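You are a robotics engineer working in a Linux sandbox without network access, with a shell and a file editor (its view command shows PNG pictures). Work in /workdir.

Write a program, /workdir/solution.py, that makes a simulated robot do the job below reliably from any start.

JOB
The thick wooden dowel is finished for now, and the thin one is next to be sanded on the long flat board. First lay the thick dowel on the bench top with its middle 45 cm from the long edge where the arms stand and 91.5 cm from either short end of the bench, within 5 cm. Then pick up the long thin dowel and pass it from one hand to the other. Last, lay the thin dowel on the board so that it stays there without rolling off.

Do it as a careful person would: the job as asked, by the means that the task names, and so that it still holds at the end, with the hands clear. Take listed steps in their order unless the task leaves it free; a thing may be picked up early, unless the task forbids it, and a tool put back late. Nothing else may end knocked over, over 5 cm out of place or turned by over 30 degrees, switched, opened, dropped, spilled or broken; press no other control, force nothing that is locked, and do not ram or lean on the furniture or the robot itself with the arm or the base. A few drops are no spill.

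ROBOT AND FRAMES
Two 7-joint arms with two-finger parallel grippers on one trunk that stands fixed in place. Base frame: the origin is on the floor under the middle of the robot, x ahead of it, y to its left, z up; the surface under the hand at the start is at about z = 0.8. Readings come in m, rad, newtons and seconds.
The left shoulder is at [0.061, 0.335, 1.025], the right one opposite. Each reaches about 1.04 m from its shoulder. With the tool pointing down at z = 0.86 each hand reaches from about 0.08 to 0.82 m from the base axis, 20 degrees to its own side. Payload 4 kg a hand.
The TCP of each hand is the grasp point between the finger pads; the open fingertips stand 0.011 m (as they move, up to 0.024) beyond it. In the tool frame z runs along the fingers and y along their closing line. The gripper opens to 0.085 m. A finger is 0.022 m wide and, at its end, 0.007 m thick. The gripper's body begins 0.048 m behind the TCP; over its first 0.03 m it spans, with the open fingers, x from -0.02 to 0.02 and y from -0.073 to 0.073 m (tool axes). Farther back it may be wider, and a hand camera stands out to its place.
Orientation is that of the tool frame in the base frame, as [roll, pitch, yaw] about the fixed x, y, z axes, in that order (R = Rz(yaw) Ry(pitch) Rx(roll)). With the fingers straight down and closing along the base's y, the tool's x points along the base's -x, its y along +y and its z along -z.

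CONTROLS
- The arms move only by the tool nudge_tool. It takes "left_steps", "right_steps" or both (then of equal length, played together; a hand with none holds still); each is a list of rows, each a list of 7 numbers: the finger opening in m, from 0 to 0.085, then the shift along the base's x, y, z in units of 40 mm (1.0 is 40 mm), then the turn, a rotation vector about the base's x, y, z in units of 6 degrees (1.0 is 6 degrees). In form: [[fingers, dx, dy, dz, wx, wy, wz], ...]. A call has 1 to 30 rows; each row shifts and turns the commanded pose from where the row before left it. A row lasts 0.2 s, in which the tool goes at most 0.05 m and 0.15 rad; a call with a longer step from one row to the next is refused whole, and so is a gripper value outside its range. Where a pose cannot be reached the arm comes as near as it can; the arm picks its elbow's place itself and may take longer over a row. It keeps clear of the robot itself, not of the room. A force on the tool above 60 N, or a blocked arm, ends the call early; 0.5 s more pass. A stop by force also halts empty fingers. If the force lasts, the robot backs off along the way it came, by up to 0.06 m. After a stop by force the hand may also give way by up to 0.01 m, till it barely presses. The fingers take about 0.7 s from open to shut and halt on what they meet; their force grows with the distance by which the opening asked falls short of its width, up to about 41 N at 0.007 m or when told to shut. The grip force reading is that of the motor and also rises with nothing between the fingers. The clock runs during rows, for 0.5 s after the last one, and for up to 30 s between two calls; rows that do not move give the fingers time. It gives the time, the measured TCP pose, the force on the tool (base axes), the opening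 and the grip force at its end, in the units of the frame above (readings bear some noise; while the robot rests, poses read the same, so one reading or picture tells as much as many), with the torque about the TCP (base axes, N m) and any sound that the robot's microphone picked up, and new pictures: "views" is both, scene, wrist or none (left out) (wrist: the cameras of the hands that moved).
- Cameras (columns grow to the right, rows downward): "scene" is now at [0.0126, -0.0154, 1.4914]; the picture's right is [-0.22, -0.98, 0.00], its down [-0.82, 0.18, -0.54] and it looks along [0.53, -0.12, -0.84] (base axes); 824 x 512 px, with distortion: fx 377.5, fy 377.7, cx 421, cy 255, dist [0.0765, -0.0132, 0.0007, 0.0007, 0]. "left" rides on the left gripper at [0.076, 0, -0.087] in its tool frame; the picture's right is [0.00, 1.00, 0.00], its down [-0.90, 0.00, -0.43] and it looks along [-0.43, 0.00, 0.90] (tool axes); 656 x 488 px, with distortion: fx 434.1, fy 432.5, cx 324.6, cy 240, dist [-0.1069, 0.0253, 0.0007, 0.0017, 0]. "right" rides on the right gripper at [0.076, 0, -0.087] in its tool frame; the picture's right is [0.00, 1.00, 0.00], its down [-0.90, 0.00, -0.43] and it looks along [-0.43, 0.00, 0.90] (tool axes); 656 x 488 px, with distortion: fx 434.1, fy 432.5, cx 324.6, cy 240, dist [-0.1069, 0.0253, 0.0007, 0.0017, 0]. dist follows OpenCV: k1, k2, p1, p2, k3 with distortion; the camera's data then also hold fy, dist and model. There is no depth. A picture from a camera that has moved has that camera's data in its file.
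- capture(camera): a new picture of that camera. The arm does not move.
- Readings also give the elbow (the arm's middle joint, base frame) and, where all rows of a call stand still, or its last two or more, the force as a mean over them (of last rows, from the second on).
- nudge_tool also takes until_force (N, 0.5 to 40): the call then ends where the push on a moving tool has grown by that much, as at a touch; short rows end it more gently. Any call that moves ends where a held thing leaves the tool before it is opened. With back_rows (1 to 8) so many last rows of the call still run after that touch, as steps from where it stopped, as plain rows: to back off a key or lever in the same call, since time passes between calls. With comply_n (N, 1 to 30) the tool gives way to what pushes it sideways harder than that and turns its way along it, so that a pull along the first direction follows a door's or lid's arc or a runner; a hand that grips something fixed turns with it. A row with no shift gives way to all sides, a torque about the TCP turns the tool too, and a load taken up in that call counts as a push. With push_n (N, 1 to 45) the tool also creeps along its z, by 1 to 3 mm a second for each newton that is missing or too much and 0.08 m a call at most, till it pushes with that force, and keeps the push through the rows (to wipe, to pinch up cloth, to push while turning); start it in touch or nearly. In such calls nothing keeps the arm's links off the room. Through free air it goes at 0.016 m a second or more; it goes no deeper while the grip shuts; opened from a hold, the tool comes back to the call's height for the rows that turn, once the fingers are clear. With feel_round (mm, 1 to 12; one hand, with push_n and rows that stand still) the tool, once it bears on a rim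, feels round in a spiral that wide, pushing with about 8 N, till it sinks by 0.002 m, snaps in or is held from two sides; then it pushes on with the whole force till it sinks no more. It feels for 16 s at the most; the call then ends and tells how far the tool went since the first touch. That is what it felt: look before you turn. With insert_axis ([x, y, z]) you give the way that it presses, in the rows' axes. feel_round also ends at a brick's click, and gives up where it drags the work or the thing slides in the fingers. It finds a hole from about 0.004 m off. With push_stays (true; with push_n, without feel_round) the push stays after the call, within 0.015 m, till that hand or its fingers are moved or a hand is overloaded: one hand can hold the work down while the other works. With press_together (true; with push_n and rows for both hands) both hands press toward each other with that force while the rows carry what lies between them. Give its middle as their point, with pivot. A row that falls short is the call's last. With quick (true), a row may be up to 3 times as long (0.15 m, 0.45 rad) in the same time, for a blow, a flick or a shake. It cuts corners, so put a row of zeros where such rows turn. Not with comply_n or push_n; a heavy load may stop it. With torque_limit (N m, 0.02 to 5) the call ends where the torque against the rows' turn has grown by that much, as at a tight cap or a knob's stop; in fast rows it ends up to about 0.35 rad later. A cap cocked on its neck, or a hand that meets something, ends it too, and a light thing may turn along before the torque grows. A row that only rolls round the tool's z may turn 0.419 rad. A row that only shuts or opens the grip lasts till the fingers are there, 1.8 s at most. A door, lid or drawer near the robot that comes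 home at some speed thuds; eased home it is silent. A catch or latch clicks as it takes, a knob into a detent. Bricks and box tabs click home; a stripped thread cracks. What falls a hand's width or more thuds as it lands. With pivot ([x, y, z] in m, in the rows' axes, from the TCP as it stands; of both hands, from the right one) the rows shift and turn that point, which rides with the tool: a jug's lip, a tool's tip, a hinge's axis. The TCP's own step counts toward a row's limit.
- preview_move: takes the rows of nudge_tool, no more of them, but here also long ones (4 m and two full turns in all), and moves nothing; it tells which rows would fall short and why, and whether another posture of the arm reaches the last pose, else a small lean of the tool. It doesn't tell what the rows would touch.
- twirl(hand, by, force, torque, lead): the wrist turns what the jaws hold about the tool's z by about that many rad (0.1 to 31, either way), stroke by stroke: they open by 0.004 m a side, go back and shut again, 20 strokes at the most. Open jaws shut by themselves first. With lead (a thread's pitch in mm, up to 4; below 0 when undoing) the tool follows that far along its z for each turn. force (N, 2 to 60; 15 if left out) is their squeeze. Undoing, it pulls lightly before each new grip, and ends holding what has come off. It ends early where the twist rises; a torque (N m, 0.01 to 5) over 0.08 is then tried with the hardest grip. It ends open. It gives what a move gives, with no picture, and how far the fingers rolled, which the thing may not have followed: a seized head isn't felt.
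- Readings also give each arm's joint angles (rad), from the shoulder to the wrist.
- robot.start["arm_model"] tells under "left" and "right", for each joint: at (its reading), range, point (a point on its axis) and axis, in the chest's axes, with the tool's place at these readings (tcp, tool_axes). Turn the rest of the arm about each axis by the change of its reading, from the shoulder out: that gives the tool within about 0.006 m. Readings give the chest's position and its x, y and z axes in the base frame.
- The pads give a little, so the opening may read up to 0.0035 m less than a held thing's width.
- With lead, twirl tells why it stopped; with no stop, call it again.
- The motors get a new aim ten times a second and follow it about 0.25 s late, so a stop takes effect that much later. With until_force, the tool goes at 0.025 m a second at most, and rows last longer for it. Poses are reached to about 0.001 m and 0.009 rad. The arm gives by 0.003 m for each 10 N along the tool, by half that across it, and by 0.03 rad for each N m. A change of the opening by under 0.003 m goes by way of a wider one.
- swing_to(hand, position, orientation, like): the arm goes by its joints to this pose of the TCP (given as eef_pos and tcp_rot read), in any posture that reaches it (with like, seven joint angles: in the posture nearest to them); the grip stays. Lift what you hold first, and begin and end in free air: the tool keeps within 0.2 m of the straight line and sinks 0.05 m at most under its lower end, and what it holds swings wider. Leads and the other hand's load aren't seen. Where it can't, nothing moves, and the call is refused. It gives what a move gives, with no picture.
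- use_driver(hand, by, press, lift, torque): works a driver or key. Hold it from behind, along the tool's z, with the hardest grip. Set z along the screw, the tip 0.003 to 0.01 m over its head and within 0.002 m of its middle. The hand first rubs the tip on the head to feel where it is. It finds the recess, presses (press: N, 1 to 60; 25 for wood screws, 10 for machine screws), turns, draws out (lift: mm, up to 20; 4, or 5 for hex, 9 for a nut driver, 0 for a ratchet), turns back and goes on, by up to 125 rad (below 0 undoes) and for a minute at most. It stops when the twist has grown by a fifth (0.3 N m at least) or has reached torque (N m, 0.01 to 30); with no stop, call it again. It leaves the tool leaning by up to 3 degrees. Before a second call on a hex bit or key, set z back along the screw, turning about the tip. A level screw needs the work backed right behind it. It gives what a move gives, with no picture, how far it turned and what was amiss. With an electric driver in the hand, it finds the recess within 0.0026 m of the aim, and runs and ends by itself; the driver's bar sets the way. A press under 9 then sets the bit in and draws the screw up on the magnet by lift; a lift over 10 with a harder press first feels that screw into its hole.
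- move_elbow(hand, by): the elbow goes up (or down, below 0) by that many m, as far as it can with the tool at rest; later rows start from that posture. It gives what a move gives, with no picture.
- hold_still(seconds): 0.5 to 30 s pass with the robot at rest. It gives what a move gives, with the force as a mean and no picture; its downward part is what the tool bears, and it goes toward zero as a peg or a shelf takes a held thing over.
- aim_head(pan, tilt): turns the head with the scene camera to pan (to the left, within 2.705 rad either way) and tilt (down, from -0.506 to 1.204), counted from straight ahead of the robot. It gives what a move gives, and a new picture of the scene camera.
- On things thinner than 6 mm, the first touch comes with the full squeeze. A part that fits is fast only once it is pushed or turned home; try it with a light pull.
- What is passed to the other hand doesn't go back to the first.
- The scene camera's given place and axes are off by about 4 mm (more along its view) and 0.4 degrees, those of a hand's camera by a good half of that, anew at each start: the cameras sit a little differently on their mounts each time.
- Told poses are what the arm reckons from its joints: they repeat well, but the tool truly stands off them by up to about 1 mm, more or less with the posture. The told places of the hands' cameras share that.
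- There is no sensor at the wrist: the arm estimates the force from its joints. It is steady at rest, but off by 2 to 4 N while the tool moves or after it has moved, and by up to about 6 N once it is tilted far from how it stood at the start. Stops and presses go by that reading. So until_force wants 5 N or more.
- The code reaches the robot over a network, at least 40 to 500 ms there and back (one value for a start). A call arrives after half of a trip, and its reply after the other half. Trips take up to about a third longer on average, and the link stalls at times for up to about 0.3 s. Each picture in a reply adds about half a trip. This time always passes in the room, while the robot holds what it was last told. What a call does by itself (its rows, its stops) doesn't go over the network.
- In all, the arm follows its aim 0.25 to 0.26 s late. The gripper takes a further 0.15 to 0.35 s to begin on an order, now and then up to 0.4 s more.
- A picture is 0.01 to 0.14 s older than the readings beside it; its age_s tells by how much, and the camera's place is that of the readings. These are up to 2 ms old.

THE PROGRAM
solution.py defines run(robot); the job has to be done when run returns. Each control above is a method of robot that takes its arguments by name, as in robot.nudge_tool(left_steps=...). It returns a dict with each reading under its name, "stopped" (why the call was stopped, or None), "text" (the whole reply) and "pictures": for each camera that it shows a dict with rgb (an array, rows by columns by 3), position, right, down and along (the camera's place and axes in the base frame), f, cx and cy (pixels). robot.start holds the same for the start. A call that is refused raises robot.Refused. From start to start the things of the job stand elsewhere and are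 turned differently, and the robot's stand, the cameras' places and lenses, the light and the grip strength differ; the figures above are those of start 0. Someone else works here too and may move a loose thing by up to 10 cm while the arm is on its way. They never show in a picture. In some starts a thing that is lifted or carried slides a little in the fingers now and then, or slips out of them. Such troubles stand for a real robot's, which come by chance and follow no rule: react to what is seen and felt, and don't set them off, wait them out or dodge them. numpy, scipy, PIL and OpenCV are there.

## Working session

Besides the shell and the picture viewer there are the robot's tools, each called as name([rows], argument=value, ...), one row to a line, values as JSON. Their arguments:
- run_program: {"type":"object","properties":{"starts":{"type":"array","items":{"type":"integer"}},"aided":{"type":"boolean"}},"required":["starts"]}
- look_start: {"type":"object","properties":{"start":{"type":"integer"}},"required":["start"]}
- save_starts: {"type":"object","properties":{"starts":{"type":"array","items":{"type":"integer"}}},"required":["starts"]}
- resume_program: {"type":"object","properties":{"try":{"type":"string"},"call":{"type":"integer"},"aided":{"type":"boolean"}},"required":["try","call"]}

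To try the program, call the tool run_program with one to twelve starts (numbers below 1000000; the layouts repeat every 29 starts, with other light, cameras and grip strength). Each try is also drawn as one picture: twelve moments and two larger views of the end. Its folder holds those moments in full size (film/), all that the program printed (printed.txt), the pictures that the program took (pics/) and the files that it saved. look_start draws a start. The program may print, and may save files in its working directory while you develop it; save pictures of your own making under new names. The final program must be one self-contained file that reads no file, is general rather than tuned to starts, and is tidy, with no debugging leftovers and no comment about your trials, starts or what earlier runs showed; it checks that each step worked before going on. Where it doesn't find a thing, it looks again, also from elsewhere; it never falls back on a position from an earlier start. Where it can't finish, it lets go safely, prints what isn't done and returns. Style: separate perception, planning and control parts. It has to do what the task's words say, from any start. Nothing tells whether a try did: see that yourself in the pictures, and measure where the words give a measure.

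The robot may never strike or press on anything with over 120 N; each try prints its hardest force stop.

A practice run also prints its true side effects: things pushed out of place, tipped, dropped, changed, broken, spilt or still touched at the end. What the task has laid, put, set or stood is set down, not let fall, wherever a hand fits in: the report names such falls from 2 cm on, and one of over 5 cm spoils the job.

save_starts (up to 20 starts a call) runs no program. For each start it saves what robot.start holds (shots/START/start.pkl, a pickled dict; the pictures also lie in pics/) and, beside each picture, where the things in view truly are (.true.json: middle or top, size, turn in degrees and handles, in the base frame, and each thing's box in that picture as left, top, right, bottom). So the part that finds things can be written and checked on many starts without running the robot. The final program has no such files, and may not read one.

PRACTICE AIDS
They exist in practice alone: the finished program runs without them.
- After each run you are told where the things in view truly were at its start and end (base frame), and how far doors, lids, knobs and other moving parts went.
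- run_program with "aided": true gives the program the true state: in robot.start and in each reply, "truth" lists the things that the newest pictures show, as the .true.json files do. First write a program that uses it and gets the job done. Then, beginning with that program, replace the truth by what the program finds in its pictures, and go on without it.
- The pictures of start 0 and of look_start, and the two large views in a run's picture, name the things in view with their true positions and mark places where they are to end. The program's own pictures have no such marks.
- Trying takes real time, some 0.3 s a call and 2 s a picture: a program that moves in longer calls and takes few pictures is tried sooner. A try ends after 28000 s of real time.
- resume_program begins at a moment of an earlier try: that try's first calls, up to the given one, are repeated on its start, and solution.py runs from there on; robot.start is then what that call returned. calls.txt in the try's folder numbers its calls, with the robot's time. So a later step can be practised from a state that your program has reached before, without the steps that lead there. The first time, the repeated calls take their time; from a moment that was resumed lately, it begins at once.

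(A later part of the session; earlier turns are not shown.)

```bash
cd /workdir && ls && wc -l p_*.py && cat build.sh && cat p_head.py p_view.py p_find.py
```

```text
aided.py
build.sh
ctl.py
data.py
dbg.py
dbg2.py
devwrap.py
ev1.py
ev2.py
ev3.py
ev4.py
ev5.py
ev6.py
geo.py
hist.py
inhand.py
inj.py
layouts.txt
layouts2.txt
logwrap.py
mkinj.py
mont.py
old
p_bench.py
p_ctl.py
p_find.py
p_find_v1.py
p_head.py
p_held.py
p_job.py
p_plan.py
p_view.py
percep.py
percep0.py
pics
rect.py
rep.py
runs
shots
solution.py
start0
summ.py
trace.txt
v
   90 p_bench.py
  123 p_ctl.py
  182 p_find.py
   63 p_find_v1.py
  139 p_head.py
   26 p_held.py
  253 p_job.py
  168 p_plan.py
   91 p_view.py
 1135 total
cd /workdir
cat p_head.py p_view.py p_find.py p_bench.py p_held.py p_plan.py p_ctl.py p_job.py > percep.py
cat percep.py devwrap.py $1 > solution.py
"""Lay the thick dowel aside, pass the thin one between the hands, lay it on the board."""

from dataclasses import dataclass, replace

import cv2
import numpy as np
from scipy.ndimage import (binary_opening, gaussian_filter1d, maximum_filter, maximum_filter1d,
                           uniform_filter1d)
from scipy.spatial.transform import Rotation

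# The robot. Places are those of the left arm; the right one mirrors them.
HANDS = ("left", "right")
SIDE = {"left": 1.0, "right": -1.0}
UP = np.array([0.0, 0.0, 1.0])
SHOULDER = np.array([0.061, 0.335, 1.025])
ARM_LENGTH, HAND_LENGTH = 0.72, 0.3  # shoulder to wrist with some bend left, wrist to TCP
WIDE_OPEN = 0.085

# The task.
BENCH_Z = 0.8
BENCH_LENGTH = 2 * 0.915
GOAL_DEPTH = 0.45  # of the thick dowel, from the bench's near edge
GIVER, RECEIVER = "right", "left"
LAY_THICK = "lay the thick dowel at its place on the bench"
PASS_THIN = "pass the thin dowel from one hand to the other"
LAY_THIN = "lay the thin dowel on the board"
MAX_ROUNDS = 16

# Perception. Colours are logarithms of red, green and blue.
WORK_CENTRE = np.array([0.55, 0.0, BENCH_Z])  # middle of the area that is searched
EDGE_CONTRAST = 0.16  # step in paleness at the edge of bare wood
GLARE = 232  # against a ground with more blue than this, nothing can look paler
WARMER = np.array([1.0, 0.0, -1.0]) / 0.15  # colour step from the floor mat to the bench
REDDER = np.array([1.0, 0.0, -0.4]) / 0.25  # colour step from the floor to the bench
ROW = 0.004  # spacing of the samples along a bar
MIN_SHARE, SURE_SHARE = 0.3, 0.75  # of a bar that the views bear out: found, and beyond doubt
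HEAD_TILT = 0.98
PARK = np.array([0.44, 0.42, 1.2])  # where a hand waits, its camera over the work
PARK_JOINTS = [-0.24, 0.2, 0.0, 1.13, 0.0, 1.8, -1.34]
LOOKOUTS = [(PARK, 0.4), (np.array([0.55, 0.3, 1.2]), 0.65),  # place of the hands, pan of the head
            (np.array([0.36, 0.5, 1.2]), 0.25)]

# Motion.
FREE_STRIDE, CARRY_STRIDE, SLOW_STRIDE = 0.045, 0.022, 0.012  # longest step of a row
CLEAR_Z = 0.95  # an empty hand is clear of the work from here up
HOVER, LOW = 0.09, 0.016  # heights of the last look before a grasp and before setting down
HAND_GAP = 0.122  # between the two hands on the thin dowel
FINGER_DEPTH = 0.017  # a finger's thickness at the height of the board
FINGER_ROOM = 0.032  # gap that a finger needs beside a dowel
GOAL_ROOM = 0.02  # between the thin dowel and the thick one's place
HAND_ROOM = 0.16  # between a grasp and the other things on the bench
CLUTTER_ROOM = 0.05  # between a carried dowel and those things


def unit(vector):
    return vector / np.linalg.norm(vector)


def heading(yaw):
    return np.array([np.cos(yaw), np.sin(yaw), 0.0])


def square_to(axis):
    """Level direction square to an axis; away from the robot if the axis points to its left."""
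    return unit(np.cross(axis, UP))


@dataclass(frozen=True)
class Shape:
    """Size of a long wooden thing."""
    name: str
    length: float
    width: float
    height: float
    round: bool

    def half_outline(self, slant):
        """Half its width as seen on a level plane through its axis; slant: tangent of the view."""
        if self.round:
            return self.width / 2 * np.hypot(1.0, slant)
        return self.width / 2 + self.height / 2 * np.abs(slant)


THICK = Shape("thick dowel", 0.762, 0.032, 0.032, True)
THIN = Shape("thin dowel", 0.914, 0.016, 0.016, True)
BOARD = Shape("board", 0.66, 0.089, 0.038, False)
CARRY_Z = {THICK: BENCH_Z + 0.078, THIN: BENCH_Z + 0.088}  # just enough to clear the board
TIP_CLEARANCE = {THICK: 0.004, THIN: 0.0012}  # of the fingertips over what bears the dowel


@dataclass(frozen=True)
class Bar:
    """A dowel or the board in space; its axis points to the robot's left."""
    shape: Shape
    middle: np.ndarray
    axis: np.ndarray

    @property
    def across(self):
        return square_to(self.axis)

    @property
    def yaw(self):
        return np.arctan2(self.axis[1], self.axis[0])

    def at(self, along):
        return self.middle + np.multiply.outer(along, self.axis)

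    def raised(self, height):
        return replace(self, middle=self.middle + height * UP)

    def shifted(self, sideways):
        return replace(self, middle=self.middle + sideways * self.across)

    def at_height(self, z):
        """The bar level at that height."""
        return Bar(self.shape, np.r_[self.middle[:2], z], heading(self.yaw))

    def distance(self, other):
        """How far its middle half lies from that of another bar."""
        along = np.array([-1, 1]) * self.shape.length / 4
        return np.linalg.norm(self.at(along) - other.at(along), axis=1).max()

    def offset(self, point):
        """How far a point lies from the middle: along and across."""
        shift = point - self.middle
        return shift @ self.axis, shift @ self.across

    def gap(self, points):
        """Level distance of points from its outline; below zero inside it."""
        lengthwise, sideways = self.offset(points)
        beyond = np.abs(lengthwise) - self.shape.length / 2
        beside = np.abs(sideways) - self.shape.width / 2
        return np.where(beyond > 0, np.hypot(beyond, np.maximum(beside, 0)), beside)


def tool_pose(reading, hand):
    return (np.array(reading[f"{hand}_eef_pos"]),
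            Rotation.from_euler("xyz", reading[f"{hand}_tcp_rot"]))


# ---------------------------------------------------------------- perception

def joint_points(model, reading, hand):
    """Places of an arm's seven joints in the base frame."""
    arm = model[hand]
    turn, shift, points = Rotation.identity(), np.zeros(3), []
    for now, then, point, axis in zip(reading[f"{hand}_joint angles"], arm["at"],
                                      np.array(arm["point"]), np.array(arm["axis"])):
        points.append(turn.apply(point) + shift)
        turn = turn * Rotation.from_rotvec(unit(axis) * (now - then))
        shift = points[-1] - turn.apply(point)
    return np.array(points) @ np.array(reading["chest axes"]) + reading["chest position"]


def robot_capsules(model, reading, camera):
    """Capsules (end, end, radius) that cover what a camera can see of the robot."""
    capsules = []
    for hand in HANDS:
        place, turn = tool_pose(reading, hand)
        gap = reading[f"{hand}_width"] / 2
        parts = []
        for side in (1, -1):
            for edge in (0.007, -0.007):
                parts.append(([edge, side * (gap + 0.005), 0.02],
                              [edge, side * (gap + 0.005), -0.02], 0.007))
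            parts.append(([0, side * (gap + 0.018), -0.005], [0, side * 0.055, -0.06], 0.019))
        if camera != hand:
            parts += [([0, 0, -0.06], [0, 0, -0.16], 0.05),
                      ([0.07, 0, -0.1], [0.05, 0, -0.17], 0.045)]
            joints = joint_points(model, reading, hand)
            joints[0] -= 0.05 * UP
            capsules += zip(joints[:-1], joints[1:], (0.062, 0.06, 0.06, 0.06, 0.052, 0.05))
        capsules += [(place + turn.apply(a), place + turn.apply(b), r) for a, b, r in parts]
    return capsules


class View:
    """One picture with its camera; what the robot itself hides in it counts as unseen."""

    def __init__(self, camera, picture, capsules):
        self.camera = camera
        self.origin = np.array(picture["position"])
        self.axes = np.array([picture["right"], picture["down"], picture["along"]])
        self.focal = np.array([picture["f"], picture.get("fy", picture["f"])])
        self.centre = np.array([picture["cx"], picture["cy"]])
        self.dist = np.array(picture.get("dist", np.zeros(5)), float)
        rgb = cv2.GaussianBlur(picture["rgb"].astype(np.float32), (0, 0), 0.6)
        self.colour = np.log(rgb + 12.0)
        self.colour[self._hidden(rgb.shape[:2], capsules)] = np.nan
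        # Bare softwood reflects far more blue than the oiled bench, in light and in shade.
        self.pale = self.colour[..., 2] - 0.5 * self.colour[..., 0]
        self.glare = (rgb[..., 2] > GLARE).astype(np.float32)

    def error(self, point):
        """How far off the camera's mount may make a point seem, in metres."""
        return (0.002 + 0.004 * np.linalg.norm(point - self.origin)) * (2 if self.camera == "scene" else 1)

    def _hidden(self, size, capsules, step=4):
        rows, cols = np.mgrid[step / 2:size[0]:step, step / 2:size[1]:step]
        flat = cv2.undistortPoints(
            ((np.stack([cols, rows], -1) - self.centre) / self.focal).reshape(-1, 1, 2),
            np.eye(3), self.dist)[:, 0]
        self.field = np.max(np.sum(flat ** 2, 1)) * 1.05
        rays = np.c_[flat, np.ones(len(flat))] @ self.axes
        rays /= np.linalg.norm(rays, axis=1, keepdims=True)
        hidden = np.zeros(len(rays), bool)
        for a, b, radius in capsules:
            a, link = a - self.origin, b - a
            ray_a, ray_link = rays @ a, rays @ link
            share = np.clip((ray_a * ray_link - a @ link) / (link @ link - ray_link ** 2 + 1e-9), 0, 1)
            depth = ray_a + share * ray_link
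            miss = a @ a + share * (2 * a @ link + share * (link @ link)) - depth ** 2
            hidden |= (depth > 0) & (miss < radius ** 2)
        hidden = hidden.reshape(rows.shape).astype(np.uint8)
        return cv2.resize(hidden, size[::-1], interpolation=cv2.INTER_NEAREST) > 0

    def sample(self, image, points):
        """Values of an image of this view at a 2-D grid of points; NaN where unseen."""
        local = ((points - self.origin) @ self.axes.T).astype(np.float32)
        depth = np.maximum(local[..., 2], 1e-3)
        x, y = local[..., 0] / depth, local[..., 1] / depth
        r2 = np.minimum(x * x + y * y, 100.0)
        k1, k2, p1, p2, k3 = self.dist.tolist()
        gain = 1 + r2 * (k1 + r2 * (k2 + r2 * k3))
        u = self.focal[0] * (x * gain + 2 * p1 * x * y + p2 * (r2 + 2 * x * x)) + self.centre[0]
        v = self.focal[1] * (y * gain + 2 * p2 * x * y + p1 * (r2 + 2 * y * y)) + self.centre[1]
        u[r2 > self.field] = -10
        return cv2.remap(image, u.astype(np.float32), v.astype(np.float32), cv2.INTER_LINEAR,
                         borderMode=cv2.BORDER_CONSTANT, borderValue=(np.nan,) * 3)


def level_grid(origin, axis, along, across):
    """Points of a plane through origin: rows along axis, columns level and square to it."""
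    return origin + along[:, None, None] * axis + across[None, :, None] * square_to(axis)


def steps(reach, step):
    return np.arange(-round(reach / step), round(reach / step) + 1) * step


def weights(views):
    """How much each view counts: the head's less than a hand's, however many pictures it took."""
    cameras = [view.camera for view in views]
    shares = np.array([(0.6 if camera == "scene" else 1.0) / cameras.count(camera) for camera in cameras])
    return shares / shares.max()


def rise(view, values, origin, step):
    """Height of the step in values at each column, whatever the picture's sharpness there."""
    pixel = np.linalg.norm(origin - view.origin) / view.focal[0]
    sigma = max(0.0015, pixel) / step
    slope = gaussian_filter1d(values, sigma, axis=1, order=1, truncate=2.5)
    return slope * np.sqrt(2 * np.pi) * np.hypot(sigma, 1.2 * pixel / step)


def outline(view, shape, origin, axis, along, across):
    """Per grid point, 0 to 1: how clearly a pale bar's two edges flank it (NaN: unseen)."""
    step = across[1] - across[0]
    grid = level_grid(origin, axis, along, across)
    pale, glare = view.sample(view.pale, grid), view.sample(view.glare, grid) > 0.5
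    slope = rise(view, pale, origin, step)
    sideways, sight = square_to(axis), origin - view.origin
    slant = (sight @ sideways + across) / -(sight @ np.cross(sideways, axis))
    half, columns = shape.half_outline(slant) / step, np.arange(len(across))
    seen = np.isfinite(slope)
    slope = np.nan_to_num(slope)
    strength = np.inf
    for side in (-1, 1):
        fall = -side * slope
        crest = np.where(fall >= maximum_filter1d(fall, 3, axis=1), fall, 0.0)
        edge, ground = (np.clip(np.round(columns + side * (half + beyond / step)), 0, columns[-1]).astype(int)
                        for beyond in (0.0, 0.005))
        tolerance = 2 * round((0.002 if shape.round else 0.003) / step) + 1
        found = np.where(seen, maximum_filter1d(crest, tolerance, axis=1), np.nan)[:, edge]
        found[glare[:, ground] & (found < EDGE_CONTRAST)] = np.nan
        strength = np.minimum(strength, found)
    return np.clip(strength / EDGE_CONTRAST, 0, 1), pale, slope, half


def sheared(image, lean):
    """The image with a line of that lean (columns per row) set upright about the middle row."""
    shear = np.float32([[1, lean, -lean * (image.shape[0] - 1) / 2], [0, 1, 0]])
    return cv2.warpAffine(image.astype(np.float32), shear, image.shape[::-1],
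                          flags=cv2.INTER_LINEAR | cv2.WARP_INVERSE_MAP)


def search_bar(views, shape, origin, axis, reach):
    """Roughly the best bar in a plane through origin, within 16 degrees of axis."""
    along, across = steps(reach + shape.length / 2, 0.006), steps(reach + 0.18, 0.002)
    evidence = 0.0
    for view, weight in zip(views, weights(views)):
        strength = outline(view, shape, origin, axis, along, across)[0]
        slack = 2 * round(view.error(origin) / 0.002) + 1
        votes = maximum_filter1d(np.nan_to_num(strength), slack, axis=1) - 0.35
        evidence = evidence + weight * np.where(np.isfinite(strength), votes, 0.0)
    best, sideways = (-np.inf, None), square_to(axis)
    for lean in steps(0.288, 0.008):
        rows = round(shape.length / np.hypot(1, lean) / 0.006)
        score = cv2.blur(sheared(evidence, lean * 3), (3, rows), borderType=cv2.BORDER_CONSTANT)
        row, column = np.unravel_index(np.argmax(score), score.shape)
        if score[row, column] > best[0]:
            middle = origin + along[row] * axis + (across[column] + lean * along[row]) * sideways
            best = (score[row, column], Bar(shape, middle, unit(axis + lean * sideways)))
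    return best[1]


@dataclass(frozen=True)
class Trace:
    """What one view shows of a bar."""
    view: View
    points: np.ndarray  # two points on the sight lines to its axis; none if it does not show
    presence: np.ndarray  # along it: 1 seen, 0 hidden, -1 surely not there


def trace_bar(view, guess, along):
    """Follows a bar in one view, near where it is expected."""
    slack = 0.004 + 2 * view.error(guess.middle)
    across = steps(guess.shape.width + slack + 0.035, 0.001)
    strength, pale, slope, half = outline(view, guess.shape, guess.middle, guess.axis, along, across)
    inside = np.abs(along) < guess.shape.length / 2
    seen = np.isfinite(strength[:, len(across) // 2]) & inside
    if seen.sum() < 10:
        return Trace(view, np.empty((0, 3)), np.zeros(len(along)))
    votes = np.nan_to_num(strength) ** 2 * inside[:, None]
    leans = steps(0.03, 0.002)
    score = np.array([uniform_filter1d(sheared(votes, lean * ROW / 0.001).sum(0), 5) for lean in leans])
    score[np.abs(across + leans[:, None] * along[seen].mean()) > slack] = 0
    turn, column = np.unravel_index(np.argmax(score), score.shape)
    rows = np.arange(len(along))
    columns = np.round(column + leans[turn] * along / 0.001).astype(int)
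    strength = np.max([strength[rows, columns + aside] for aside in range(-2, 3)], axis=0)
    pale = pale[rows, columns]
    clear = (strength > 0.6) & np.isfinite(pale) & inside
    if clear.sum() < 10:
        return Trace(view, np.empty((0, 3)), np.where(np.isfinite(strength), -0.2, 0.0))
    duller = np.clip((np.median(pale[clear]) - pale) / EDGE_CONTRAST, 0.3, 1)
    presence = np.nan_to_num(np.where(strength > 0.45, (strength - 0.45) / 0.55,
                                      (strength - 0.45) / 0.45 * duller))
    centres = 0.0
    for side in (-1, 1):
        window = np.round(columns + side * half[columns]).astype(int)[clear, None] + np.arange(-3, 4)
        weight = np.maximum(-side * slope[rows[clear, None], window], 1e-6) ** 4
        centres = centres + np.sum(across[window] * weight, 1) / weight.sum(1) / 2
    spots = along[clear].mean() + along[clear].std() * np.array([-1, 1])
    offsets = np.polyval(np.polyfit(along[clear], centres, 1), spots)
    return Trace(view, guess.at(spots) + offsets[:, None] * guess.across, presence)


def middle_along(traces, shape, along):
    """Where along the line the bar's length fits best, and how much of it is then borne out."""
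    presence = np.dot(weights([trace.view for trace in traces]), [trace.presence for trace in traces])
    score = uniform_filter1d(presence, round(shape.length / ROW), mode="constant")
    score[np.abs(along) > along[-1] - shape.length / 2] = -np.inf
    middle = np.mean(along[score > score.max() - 0.002])
    inside = presence[np.abs(along - middle) < shape.length / 2]
    return middle, np.mean(np.clip(inside, -2.0, 1.0))


def resting(bar, board):
    """The bar at the height where the bench, the board or both bear it."""
    half = bar.shape.length / 2
    level = Bar(bar.shape, bar.middle * [1, 1, 0], heading(bar.yaw))
    along, height, slope = steps(half, 0.004), BENCH_Z, 0.0
    if board is not None:
        lengthwise, sideways = board.offset(level.at(along))
        # Right at the board's edge, the height that was supposed so far is kept.
        raised = bar.middle[2] > BENCH_Z + BOARD.height
        reach = BOARD.width / 2 + (bar.shape.width / 2 if raised else 0.0)
        over = along[(np.abs(lengthwise) < BOARD.length / 2) & (np.abs(sideways) < reach)]
        if len(over) and over[0] <= 0 <= over[-1]:
            height += BOARD.height
        elif len(over):
            edge = over[np.argmin(np.abs(over))]
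            slope = np.sign(edge) * BOARD.height / (half + abs(edge))
            height += abs(slope) * half
    return Bar(bar.shape, level.middle + (height + bar.shape.height / 2) * UP, unit(level.axis + slope * UP))


def fit_bar(views, guess, board):
    """Refines a resting bar from all views: (share of it borne out, bar)."""
    along = steps(guess.shape.length / 2 + 0.2, ROW)
    bar = resting(guess, board)
    for _ in range(3):
        traces = [trace_bar(view, bar, along) for view in views]
        spots = [(*bar.offset(point), 1 / trace.view.error(point))
                 for trace in traces for point in trace.points]
        if not spots:
            return 0.0, bar
        lengthwise, sideways, weight = np.array(spots).T
        lean, shift = np.polyfit(lengthwise, sideways, 1, w=weight)
        middle, share = middle_along(traces, bar.shape, along)
        bar = resting(Bar(bar.shape, bar.at(middle) + (shift + lean * middle) * bar.across,
                          unit(bar.axis + lean * bar.across)), board)
    return share, bar


def find_bar(views, shape, board, near=None):
    """The bar as it rests, sought near an earlier place and, if in doubt, all over the bench; or None."""
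    searches = [(near.middle, near.yaw, 0.15)] if near else []
    searches += [(WORK_CENTRE, np.radians(degrees), 0.4) for degrees in (90, 60, 120, 30, 150, 0)]
    heights = [BENCH_Z] + ([BENCH_Z + BOARD.height] if board else [])
    best, to_beat = None, MIN_SHARE
    for place, yaw, reach in searches:
        fits = [fit_bar(views, search_bar(views, shape, np.r_[place[:2], z + shape.height / 2],
                                          heading(yaw), reach), board) for z in heights]
        share, bar = max(fits, key=lambda fit: fit[0])
        if share > SURE_SHARE:
            return bar
        if share > to_beat:
            best, to_beat = bar, share + 0.1
    return best
```

```bash
cd /workdir && cat p_bench.py p_held.py p_plan.py
```

```text
@dataclass(frozen=True)
class Bench:
    """The bench top, by the middle and direction of the long edge at the robot."""
    edge: np.ndarray
    axis: np.ndarray

    def at(self, depth):
        return self.edge + depth * square_to(self.axis)

    def depth(self, points):
        return (points - self.edge) @ square_to(self.axis)


def border_votes(views, origin, axis, along, across, slack, mix):
    """Votes that a mix of the colours steps up at each grid point, and how many views could tell."""
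    step = across[1] - across[0]
    votes = np.full((len(views), len(along), len(across)), np.nan)
    for vote, view in zip(votes, views):
        colour = view.sample(view.colour, level_grid(origin, axis, along, across))
        change = rise(view, colour @ mix, origin, step)
        seen, change = np.isfinite(change), np.nan_to_num(change)
        crest = np.where(change >= maximum_filter1d(change, 3, axis=1), np.clip(change, 0, 1), 0)
        vote[seen] = maximum_filter1d(crest, 2 * round(slack / step) + 1, axis=1)[seen]
    return np.nansum(votes, 0), np.isfinite(votes).sum(0)


def line_share(votes, seen, lean=0.0):
    """Mean vote along each line of a lean; a line that is hardly seen gets little."""
    return sheared(votes, lean).sum(0) / np.maximum(sheared(seen, lean).sum(0), 25)


def find_near_edge(views, inside):
    """A point on the bench's near edge and its direction, given a point on the bench; or None.

    Edges on the floor do not line up between the head's and the hands' cameras."""
    origin, axis = np.array([inside[0] - 0.25, 0.0, BENCH_Z]), heading(np.pi / 2)
    along, across = steps(0.6, 0.006), steps(0.4, 0.002)
    kinds = [border_votes([view for view in views if (view.camera == "scene") == scene],
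                          origin, axis, along, across, slack, WARMER)
             for scene, slack in ((True, 0.022), (False, 0.004))]
    leans = steps(0.25, 0.005)
    score = np.array([uniform_filter1d(line_share(*kinds[0], lean * 3) * line_share(*kinds[1], lean * 3), 5)
                      for lean in leans])
    score[across + leans[:, None] * inside[1] > 0.25 - 0.02] = 0
    if score.max() < 0.2:
        return None
    innermost = np.flatnonzero(score.max(0) > 0.6 * score.max())[-1]
    score[:, :max(innermost - 6, 0)] = 0
    turn, column = np.unravel_index(np.argmax(score), score.shape)
    return origin + across[column] * square_to(axis), unit(axis + leans[turn] * square_to(axis))


def find_bench(views, inside):
    """The bench from its near edge and both short ends; or None."""
    near = find_near_edge(views, inside)
    if near is None:
        return None
    point, axis = near
    depth, across = steps(0.35, 0.006), steps(0.35, 0.003)
    shares = []
    for side in (1, -1):
        end = point + 0.4 * square_to(axis) + side * BENCH_LENGTH / 2 * axis
        votes = border_votes(views, end, side * square_to(axis), depth, across, 0.012, REDDER)
        shares.append(uniform_filter1d(line_share(*votes), 7)[::-side])
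    left, right = np.meshgrid(across, across, indexing="ij")
    score = np.where(np.abs(left - right) < 0.045, np.minimum.outer(*shares) + np.add.outer(*shares), 0)
    best = np.unravel_index(np.argmax(score), score.shape)
    if min(shares[0][best[0]], shares[1][best[1]]) < 0.35:
        return None
    return Bench(point + (left[best] + right[best]) / 2 * axis, axis)


def find_clutter(views, bench, bars):
    """Points of the bench top that other things cover: all of them, and those of bulky things.

    A point counts if a view shows something there and none shows plain wood."""
    grid = level_grid(bench.at(0.29), bench.axis, steps(0.85, 0.003), steps(0.27, 0.003))
    wood, thing = np.zeros((2, *grid.shape[:2]), bool)
    for view in views:
        colour = view.sample(view.colour, grid)
        if np.isfinite(colour).any():
            red, green, _ = np.moveaxis(colour - np.nanmedian(colour, (0, 1)), -1, 0)
            unlike = np.nan_to_num(np.maximum(-red / 0.65, (green - red) / 0.35))
            slack = 2 * round(view.error(WORK_CENTRE) / 0.003) + 1
            wood |= np.isfinite(red) & (maximum_filter(unlike, slack) < 0.55)
            thing |= binary_opening(unlike > 1, np.ones((2, 2)))
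    covered = thing & ~wood & np.all([bar.gap(grid) > 0.04 for bar in bars], axis=0)
    return grid[covered], grid[binary_opening(covered, np.ones((9, 9)))]


def sight_correction(view, known, board):
    """The small turn that makes a view show a resting bar where it is known to be."""
    share, seen = fit_bar([view], known, board)
    if share < MIN_SHARE or seen.distance(known) > 0.04:
        return Rotation.identity()
    along = np.array([-1, 1]) * known.shape.length / 4
    sights = [[unit(point - view.origin) for point in bar.at(along)] for bar in (known, seen)]
    return Rotation.align_vectors(*sights)[0]


def find_held(view, expected, closing):
    """A dowel in the fingers, from a view cut with the plane midway between the pads; or None."""
    shape = expected.shape
    along = steps(shape.length / 2 + 0.1, ROW)
    trace = trace_bar(view, search_bar([view], shape, expected.middle, expected.axis, 0.05), along)
    if not len(trace.points):
        return None
    sight = np.cross(*(trace.points - view.origin))
    axis = unit(np.cross(sight, closing))
    axis *= np.sign(axis @ expected.axis)
    middle = np.linalg.solve([sight, closing, axis],
                             [sight @ view.origin, closing @ expected.middle, axis @ expected.middle])
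    shift, share = middle_along([trace_bar(view, Bar(shape, middle, axis), along)], shape, along)
    return Bar(shape, middle + shift * axis, axis) if share > MIN_SHARE else None


# ------------------------------------------------------------------ planning

def fingertip_reach(opening):
    """How far the fingertips stand beyond the TCP."""
    return np.interp(opening, [0.016, 0.032, 0.06, 0.085], [0.0245, 0.0235, 0.019, 0.011])


def shoulder_distance(hand, point):
    return np.hypot(point[0] - SHOULDER[0], point[1] - SIDE[hand] * SHOULDER[1])


def reach_lean(hand, point):
    """How far the fingers must point away from the robot for the arm to get to a point."""
    upright = np.sqrt(ARM_LENGTH ** 2 - (point[2] + HAND_LENGTH - SHOULDER[2]) ** 2)
    return np.clip((shoulder_distance(hand, point) - upright) / HAND_LENGTH, 0.0, 0.4)


@dataclass(frozen=True)
class Grasp:
    """How a hand sits on a dowel: from above, with its camera on its own side."""
    hand: str
    shape: Shape
    along: float  # TCP from the dowel's middle
    above: float  # TCP over its axis
    pitch: float = 0.0  # turn of the hand about the closing line

    @classmethod
    def planned(cls, hand, shape, along, tip_height):
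        """The grasp that has the fingertips that far above the dowel's underside."""
        return cls(hand, shape, along, fingertip_reach(shape.width) - shape.height / 2 + tip_height)

    def _turn(self, pitch):
        return Rotation.from_euler("zy", [0.0 if self.hand == "left" else np.pi, pitch])

    def pose(self, bar):
        """Tool pose that puts the dowel there."""
        point = bar.at(self.along)
        frame = (Rotation.from_matrix(np.c_[bar.axis, bar.across, np.cross(bar.axis, bar.across)])
                 * Rotation.from_euler("x", -reach_lean(self.hand, point)))
        return point + frame.apply([0, 0, -self.above]), frame * self._turn(self.pitch)

    def bar(self, pose):
        """Where the dowel is at a tool pose."""
        frame = pose[1] * self._turn(self.pitch).inv()
        return Bar(self.shape, pose[0] + frame.apply([-self.along, 0, self.above]), frame.apply([1, 0, 0]))

    def fitted(self, bar, pose):
        """The grasp that has the dowel there at this tool pose."""
        x, _, z = (pose[1] * self._turn(0.0).inv()).inv().apply(bar.axis)
        pitch = np.arctan2(z, x)
        along, _, below = (pose[1] * self._turn(pitch).inv()).inv().apply(pose[0] - bar.middle)
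        return Grasp(self.hand, self.shape, along, -below, pitch)


def thick_goal(bench):
    return Bar(THICK, bench.at(GOAL_DEPTH) + THICK.height / 2 * UP, bench.axis)


def cleared(dowel, clutter, enough=CLUTTER_ROOM):
    """The dowel shifted along itself as little as keeps it clear of the other things."""
    lengthwise, sideways = dowel.offset(clutter)
    shifts = np.array(sorted(steps(0.12, 0.005), key=abs))
    beyond = np.maximum(np.abs(lengthwise - shifts[:, None]) - dowel.shape.length / 2, 0)
    room = np.hypot(beyond, sideways).min(1, initial=enough)
    return replace(dowel, middle=dowel.at(shifts[np.argmax(room)]))


def route(start, end, clutter):
    """Places to pass on the way to end, so that the dowel is not carried over the other things."""
    shares = np.linspace(0, 1, int(start.distance(end) / 0.07) + 2)[1:-1]
    straight = [Bar(end.shape, start.middle + share * (end.middle - start.middle),
                    unit(start.axis + share * (end.axis - start.axis))) for share in shares]
    detours = [cleared(place, clutter) for place in straight]
    return [detour for detour, place in zip(detours, straight) if detour.distance(place) > 0.008] + [end]


def thin_goal(board, clutter):
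    """On the board's middle line."""
    centred = Bar(THIN, board.middle, board.axis).raised((BOARD.height + THIN.height) / 2)
    return cleared(centred, clutter, enough=0.03)


def handover_place(board, thick, clutter):
    """Over the free strip between the board and the thick dowel."""
    gap = board.offset(thick.middle)[1]
    return cleared(Bar(THIN, board.middle, board.axis).shifted(gap / 2), clutter).at_height(CARRY_Z[THIN])


def clearance(dowel, other):
    """Narrowest gap between a dowel and another bar."""
    return other.gap(dowel.at(steps(dowel.shape.length / 2, ROW))).min() - dowel.shape.width / 2


def neighbours(dowel, things):
    return [thing for shape, thing in things.items() if shape is not dowel.shape]


def finger_room(dowel, along, things):
    """Gap between a dowel and the nearest thing beside it, where the fingers would sit."""
    points = dowel.at(along + np.array([-0.015, 0.0, 0.015]))
    underside = points[1, 2] - dowel.shape.height / 2
    gaps = [other.gap(points).min() for other in neighbours(dowel, things)
            if other.middle[2] + other.shape.height / 2 > underside + 0.005]
    return min(gaps, default=np.inf) - dowel.shape.width / 2


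def opening_for(shape, room):
    """Opening of the fingers that shares the room beside a dowel between their two sides."""
    return shape.width + 2 * np.clip(0.4 * (room - FINGER_DEPTH), 0.006, 0.02)


def free_spot(dowel, things, bulky, hands):
    """One of the hands and the spot nearest to a dowel's middle where it has room; or None."""
    for along in sorted(steps(dowel.shape.length / 2 - 0.03, 0.01), key=abs):
        point = dowel.at(along)
        if (finger_room(dowel, along, things) > FINGER_ROOM
                and np.all(np.linalg.norm(bulky - point, axis=1) > HAND_ROOM)):
            for hand in hands:
                if SIDE[hand] * point[1] > -0.15:
                    return hand, along
    return None


def way_out(dowel, things, bench, clutter, wanted):
    """The least sideways shift of a dowel after which wanted holds, into nothing else; or None."""
    def gaps(bar):
        return np.array([clearance(bar, other) for other in neighbours(bar, things)]
                        + [bar.gap(clutter).min(initial=np.inf)])

    least, shifts = np.minimum(gaps(dowel), 0.005) - 0.003, []
    for side in (1, -1):
        for shift in side * np.arange(0.02, 0.2, 0.005):
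            moved = dowel.shifted(shift)
            if np.any(gaps(moved) < least) or not 0.05 < bench.depth(moved.middle) < GOAL_DEPTH + 0.07:
                break
            if wanted(moved):
                shifts.append(shift)
                break
    return min(shifts, key=abs, default=None)


def ways_to_make_room(shape, along, things, bench, clutter):
    """Shifts (dowel, how far), any of which helps to take this dowel and lay it; None if none is needed."""
    dowel, other = things[shape], things[THIN if shape is THICK else THICK]
    spot, ample = dowel.at(along), FINGER_ROOM + 0.01
    if finger_room(dowel, along, things) < FINGER_ROOM:
        aims = [(dowel, lambda moved: finger_room(moved, along, things) > ample),
                (other, lambda moved: moved.gap(spot) > max(other.gap(spot), shape.width / 2) + ample)]
    elif shape is THICK and clearance(other, thick_goal(bench)) < GOAL_ROOM:
        aims = [(other, lambda moved: clearance(moved, thick_goal(bench)) > ample)]
    else:
        return None
    ways = [(bar, way_out(bar, things, bench, clutter, wanted)) for bar, wanted in aims]
    return [(bar, shift) for bar, shift in ways if shift is not None]


def lies_at(bar, goal):
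    """Whether the thick dowel is on the bench and well within the tolerance of its goal."""
    miss = bar.middle - goal.middle
    return np.linalg.norm(miss) < 0.03 and abs(miss[2]) < 0.005


def lies_on(bar, board):
    """Whether a dowel lies along the board, well away from its long edges."""
    lengthwise, sideways = board.offset(bar.at(np.array([-1, 0, 1]) * BOARD.length / 2))
    return abs(lengthwise[1]) < BOARD.length / 4 and np.all(np.abs(sideways) < BOARD.width / 2 - 0.015)
```

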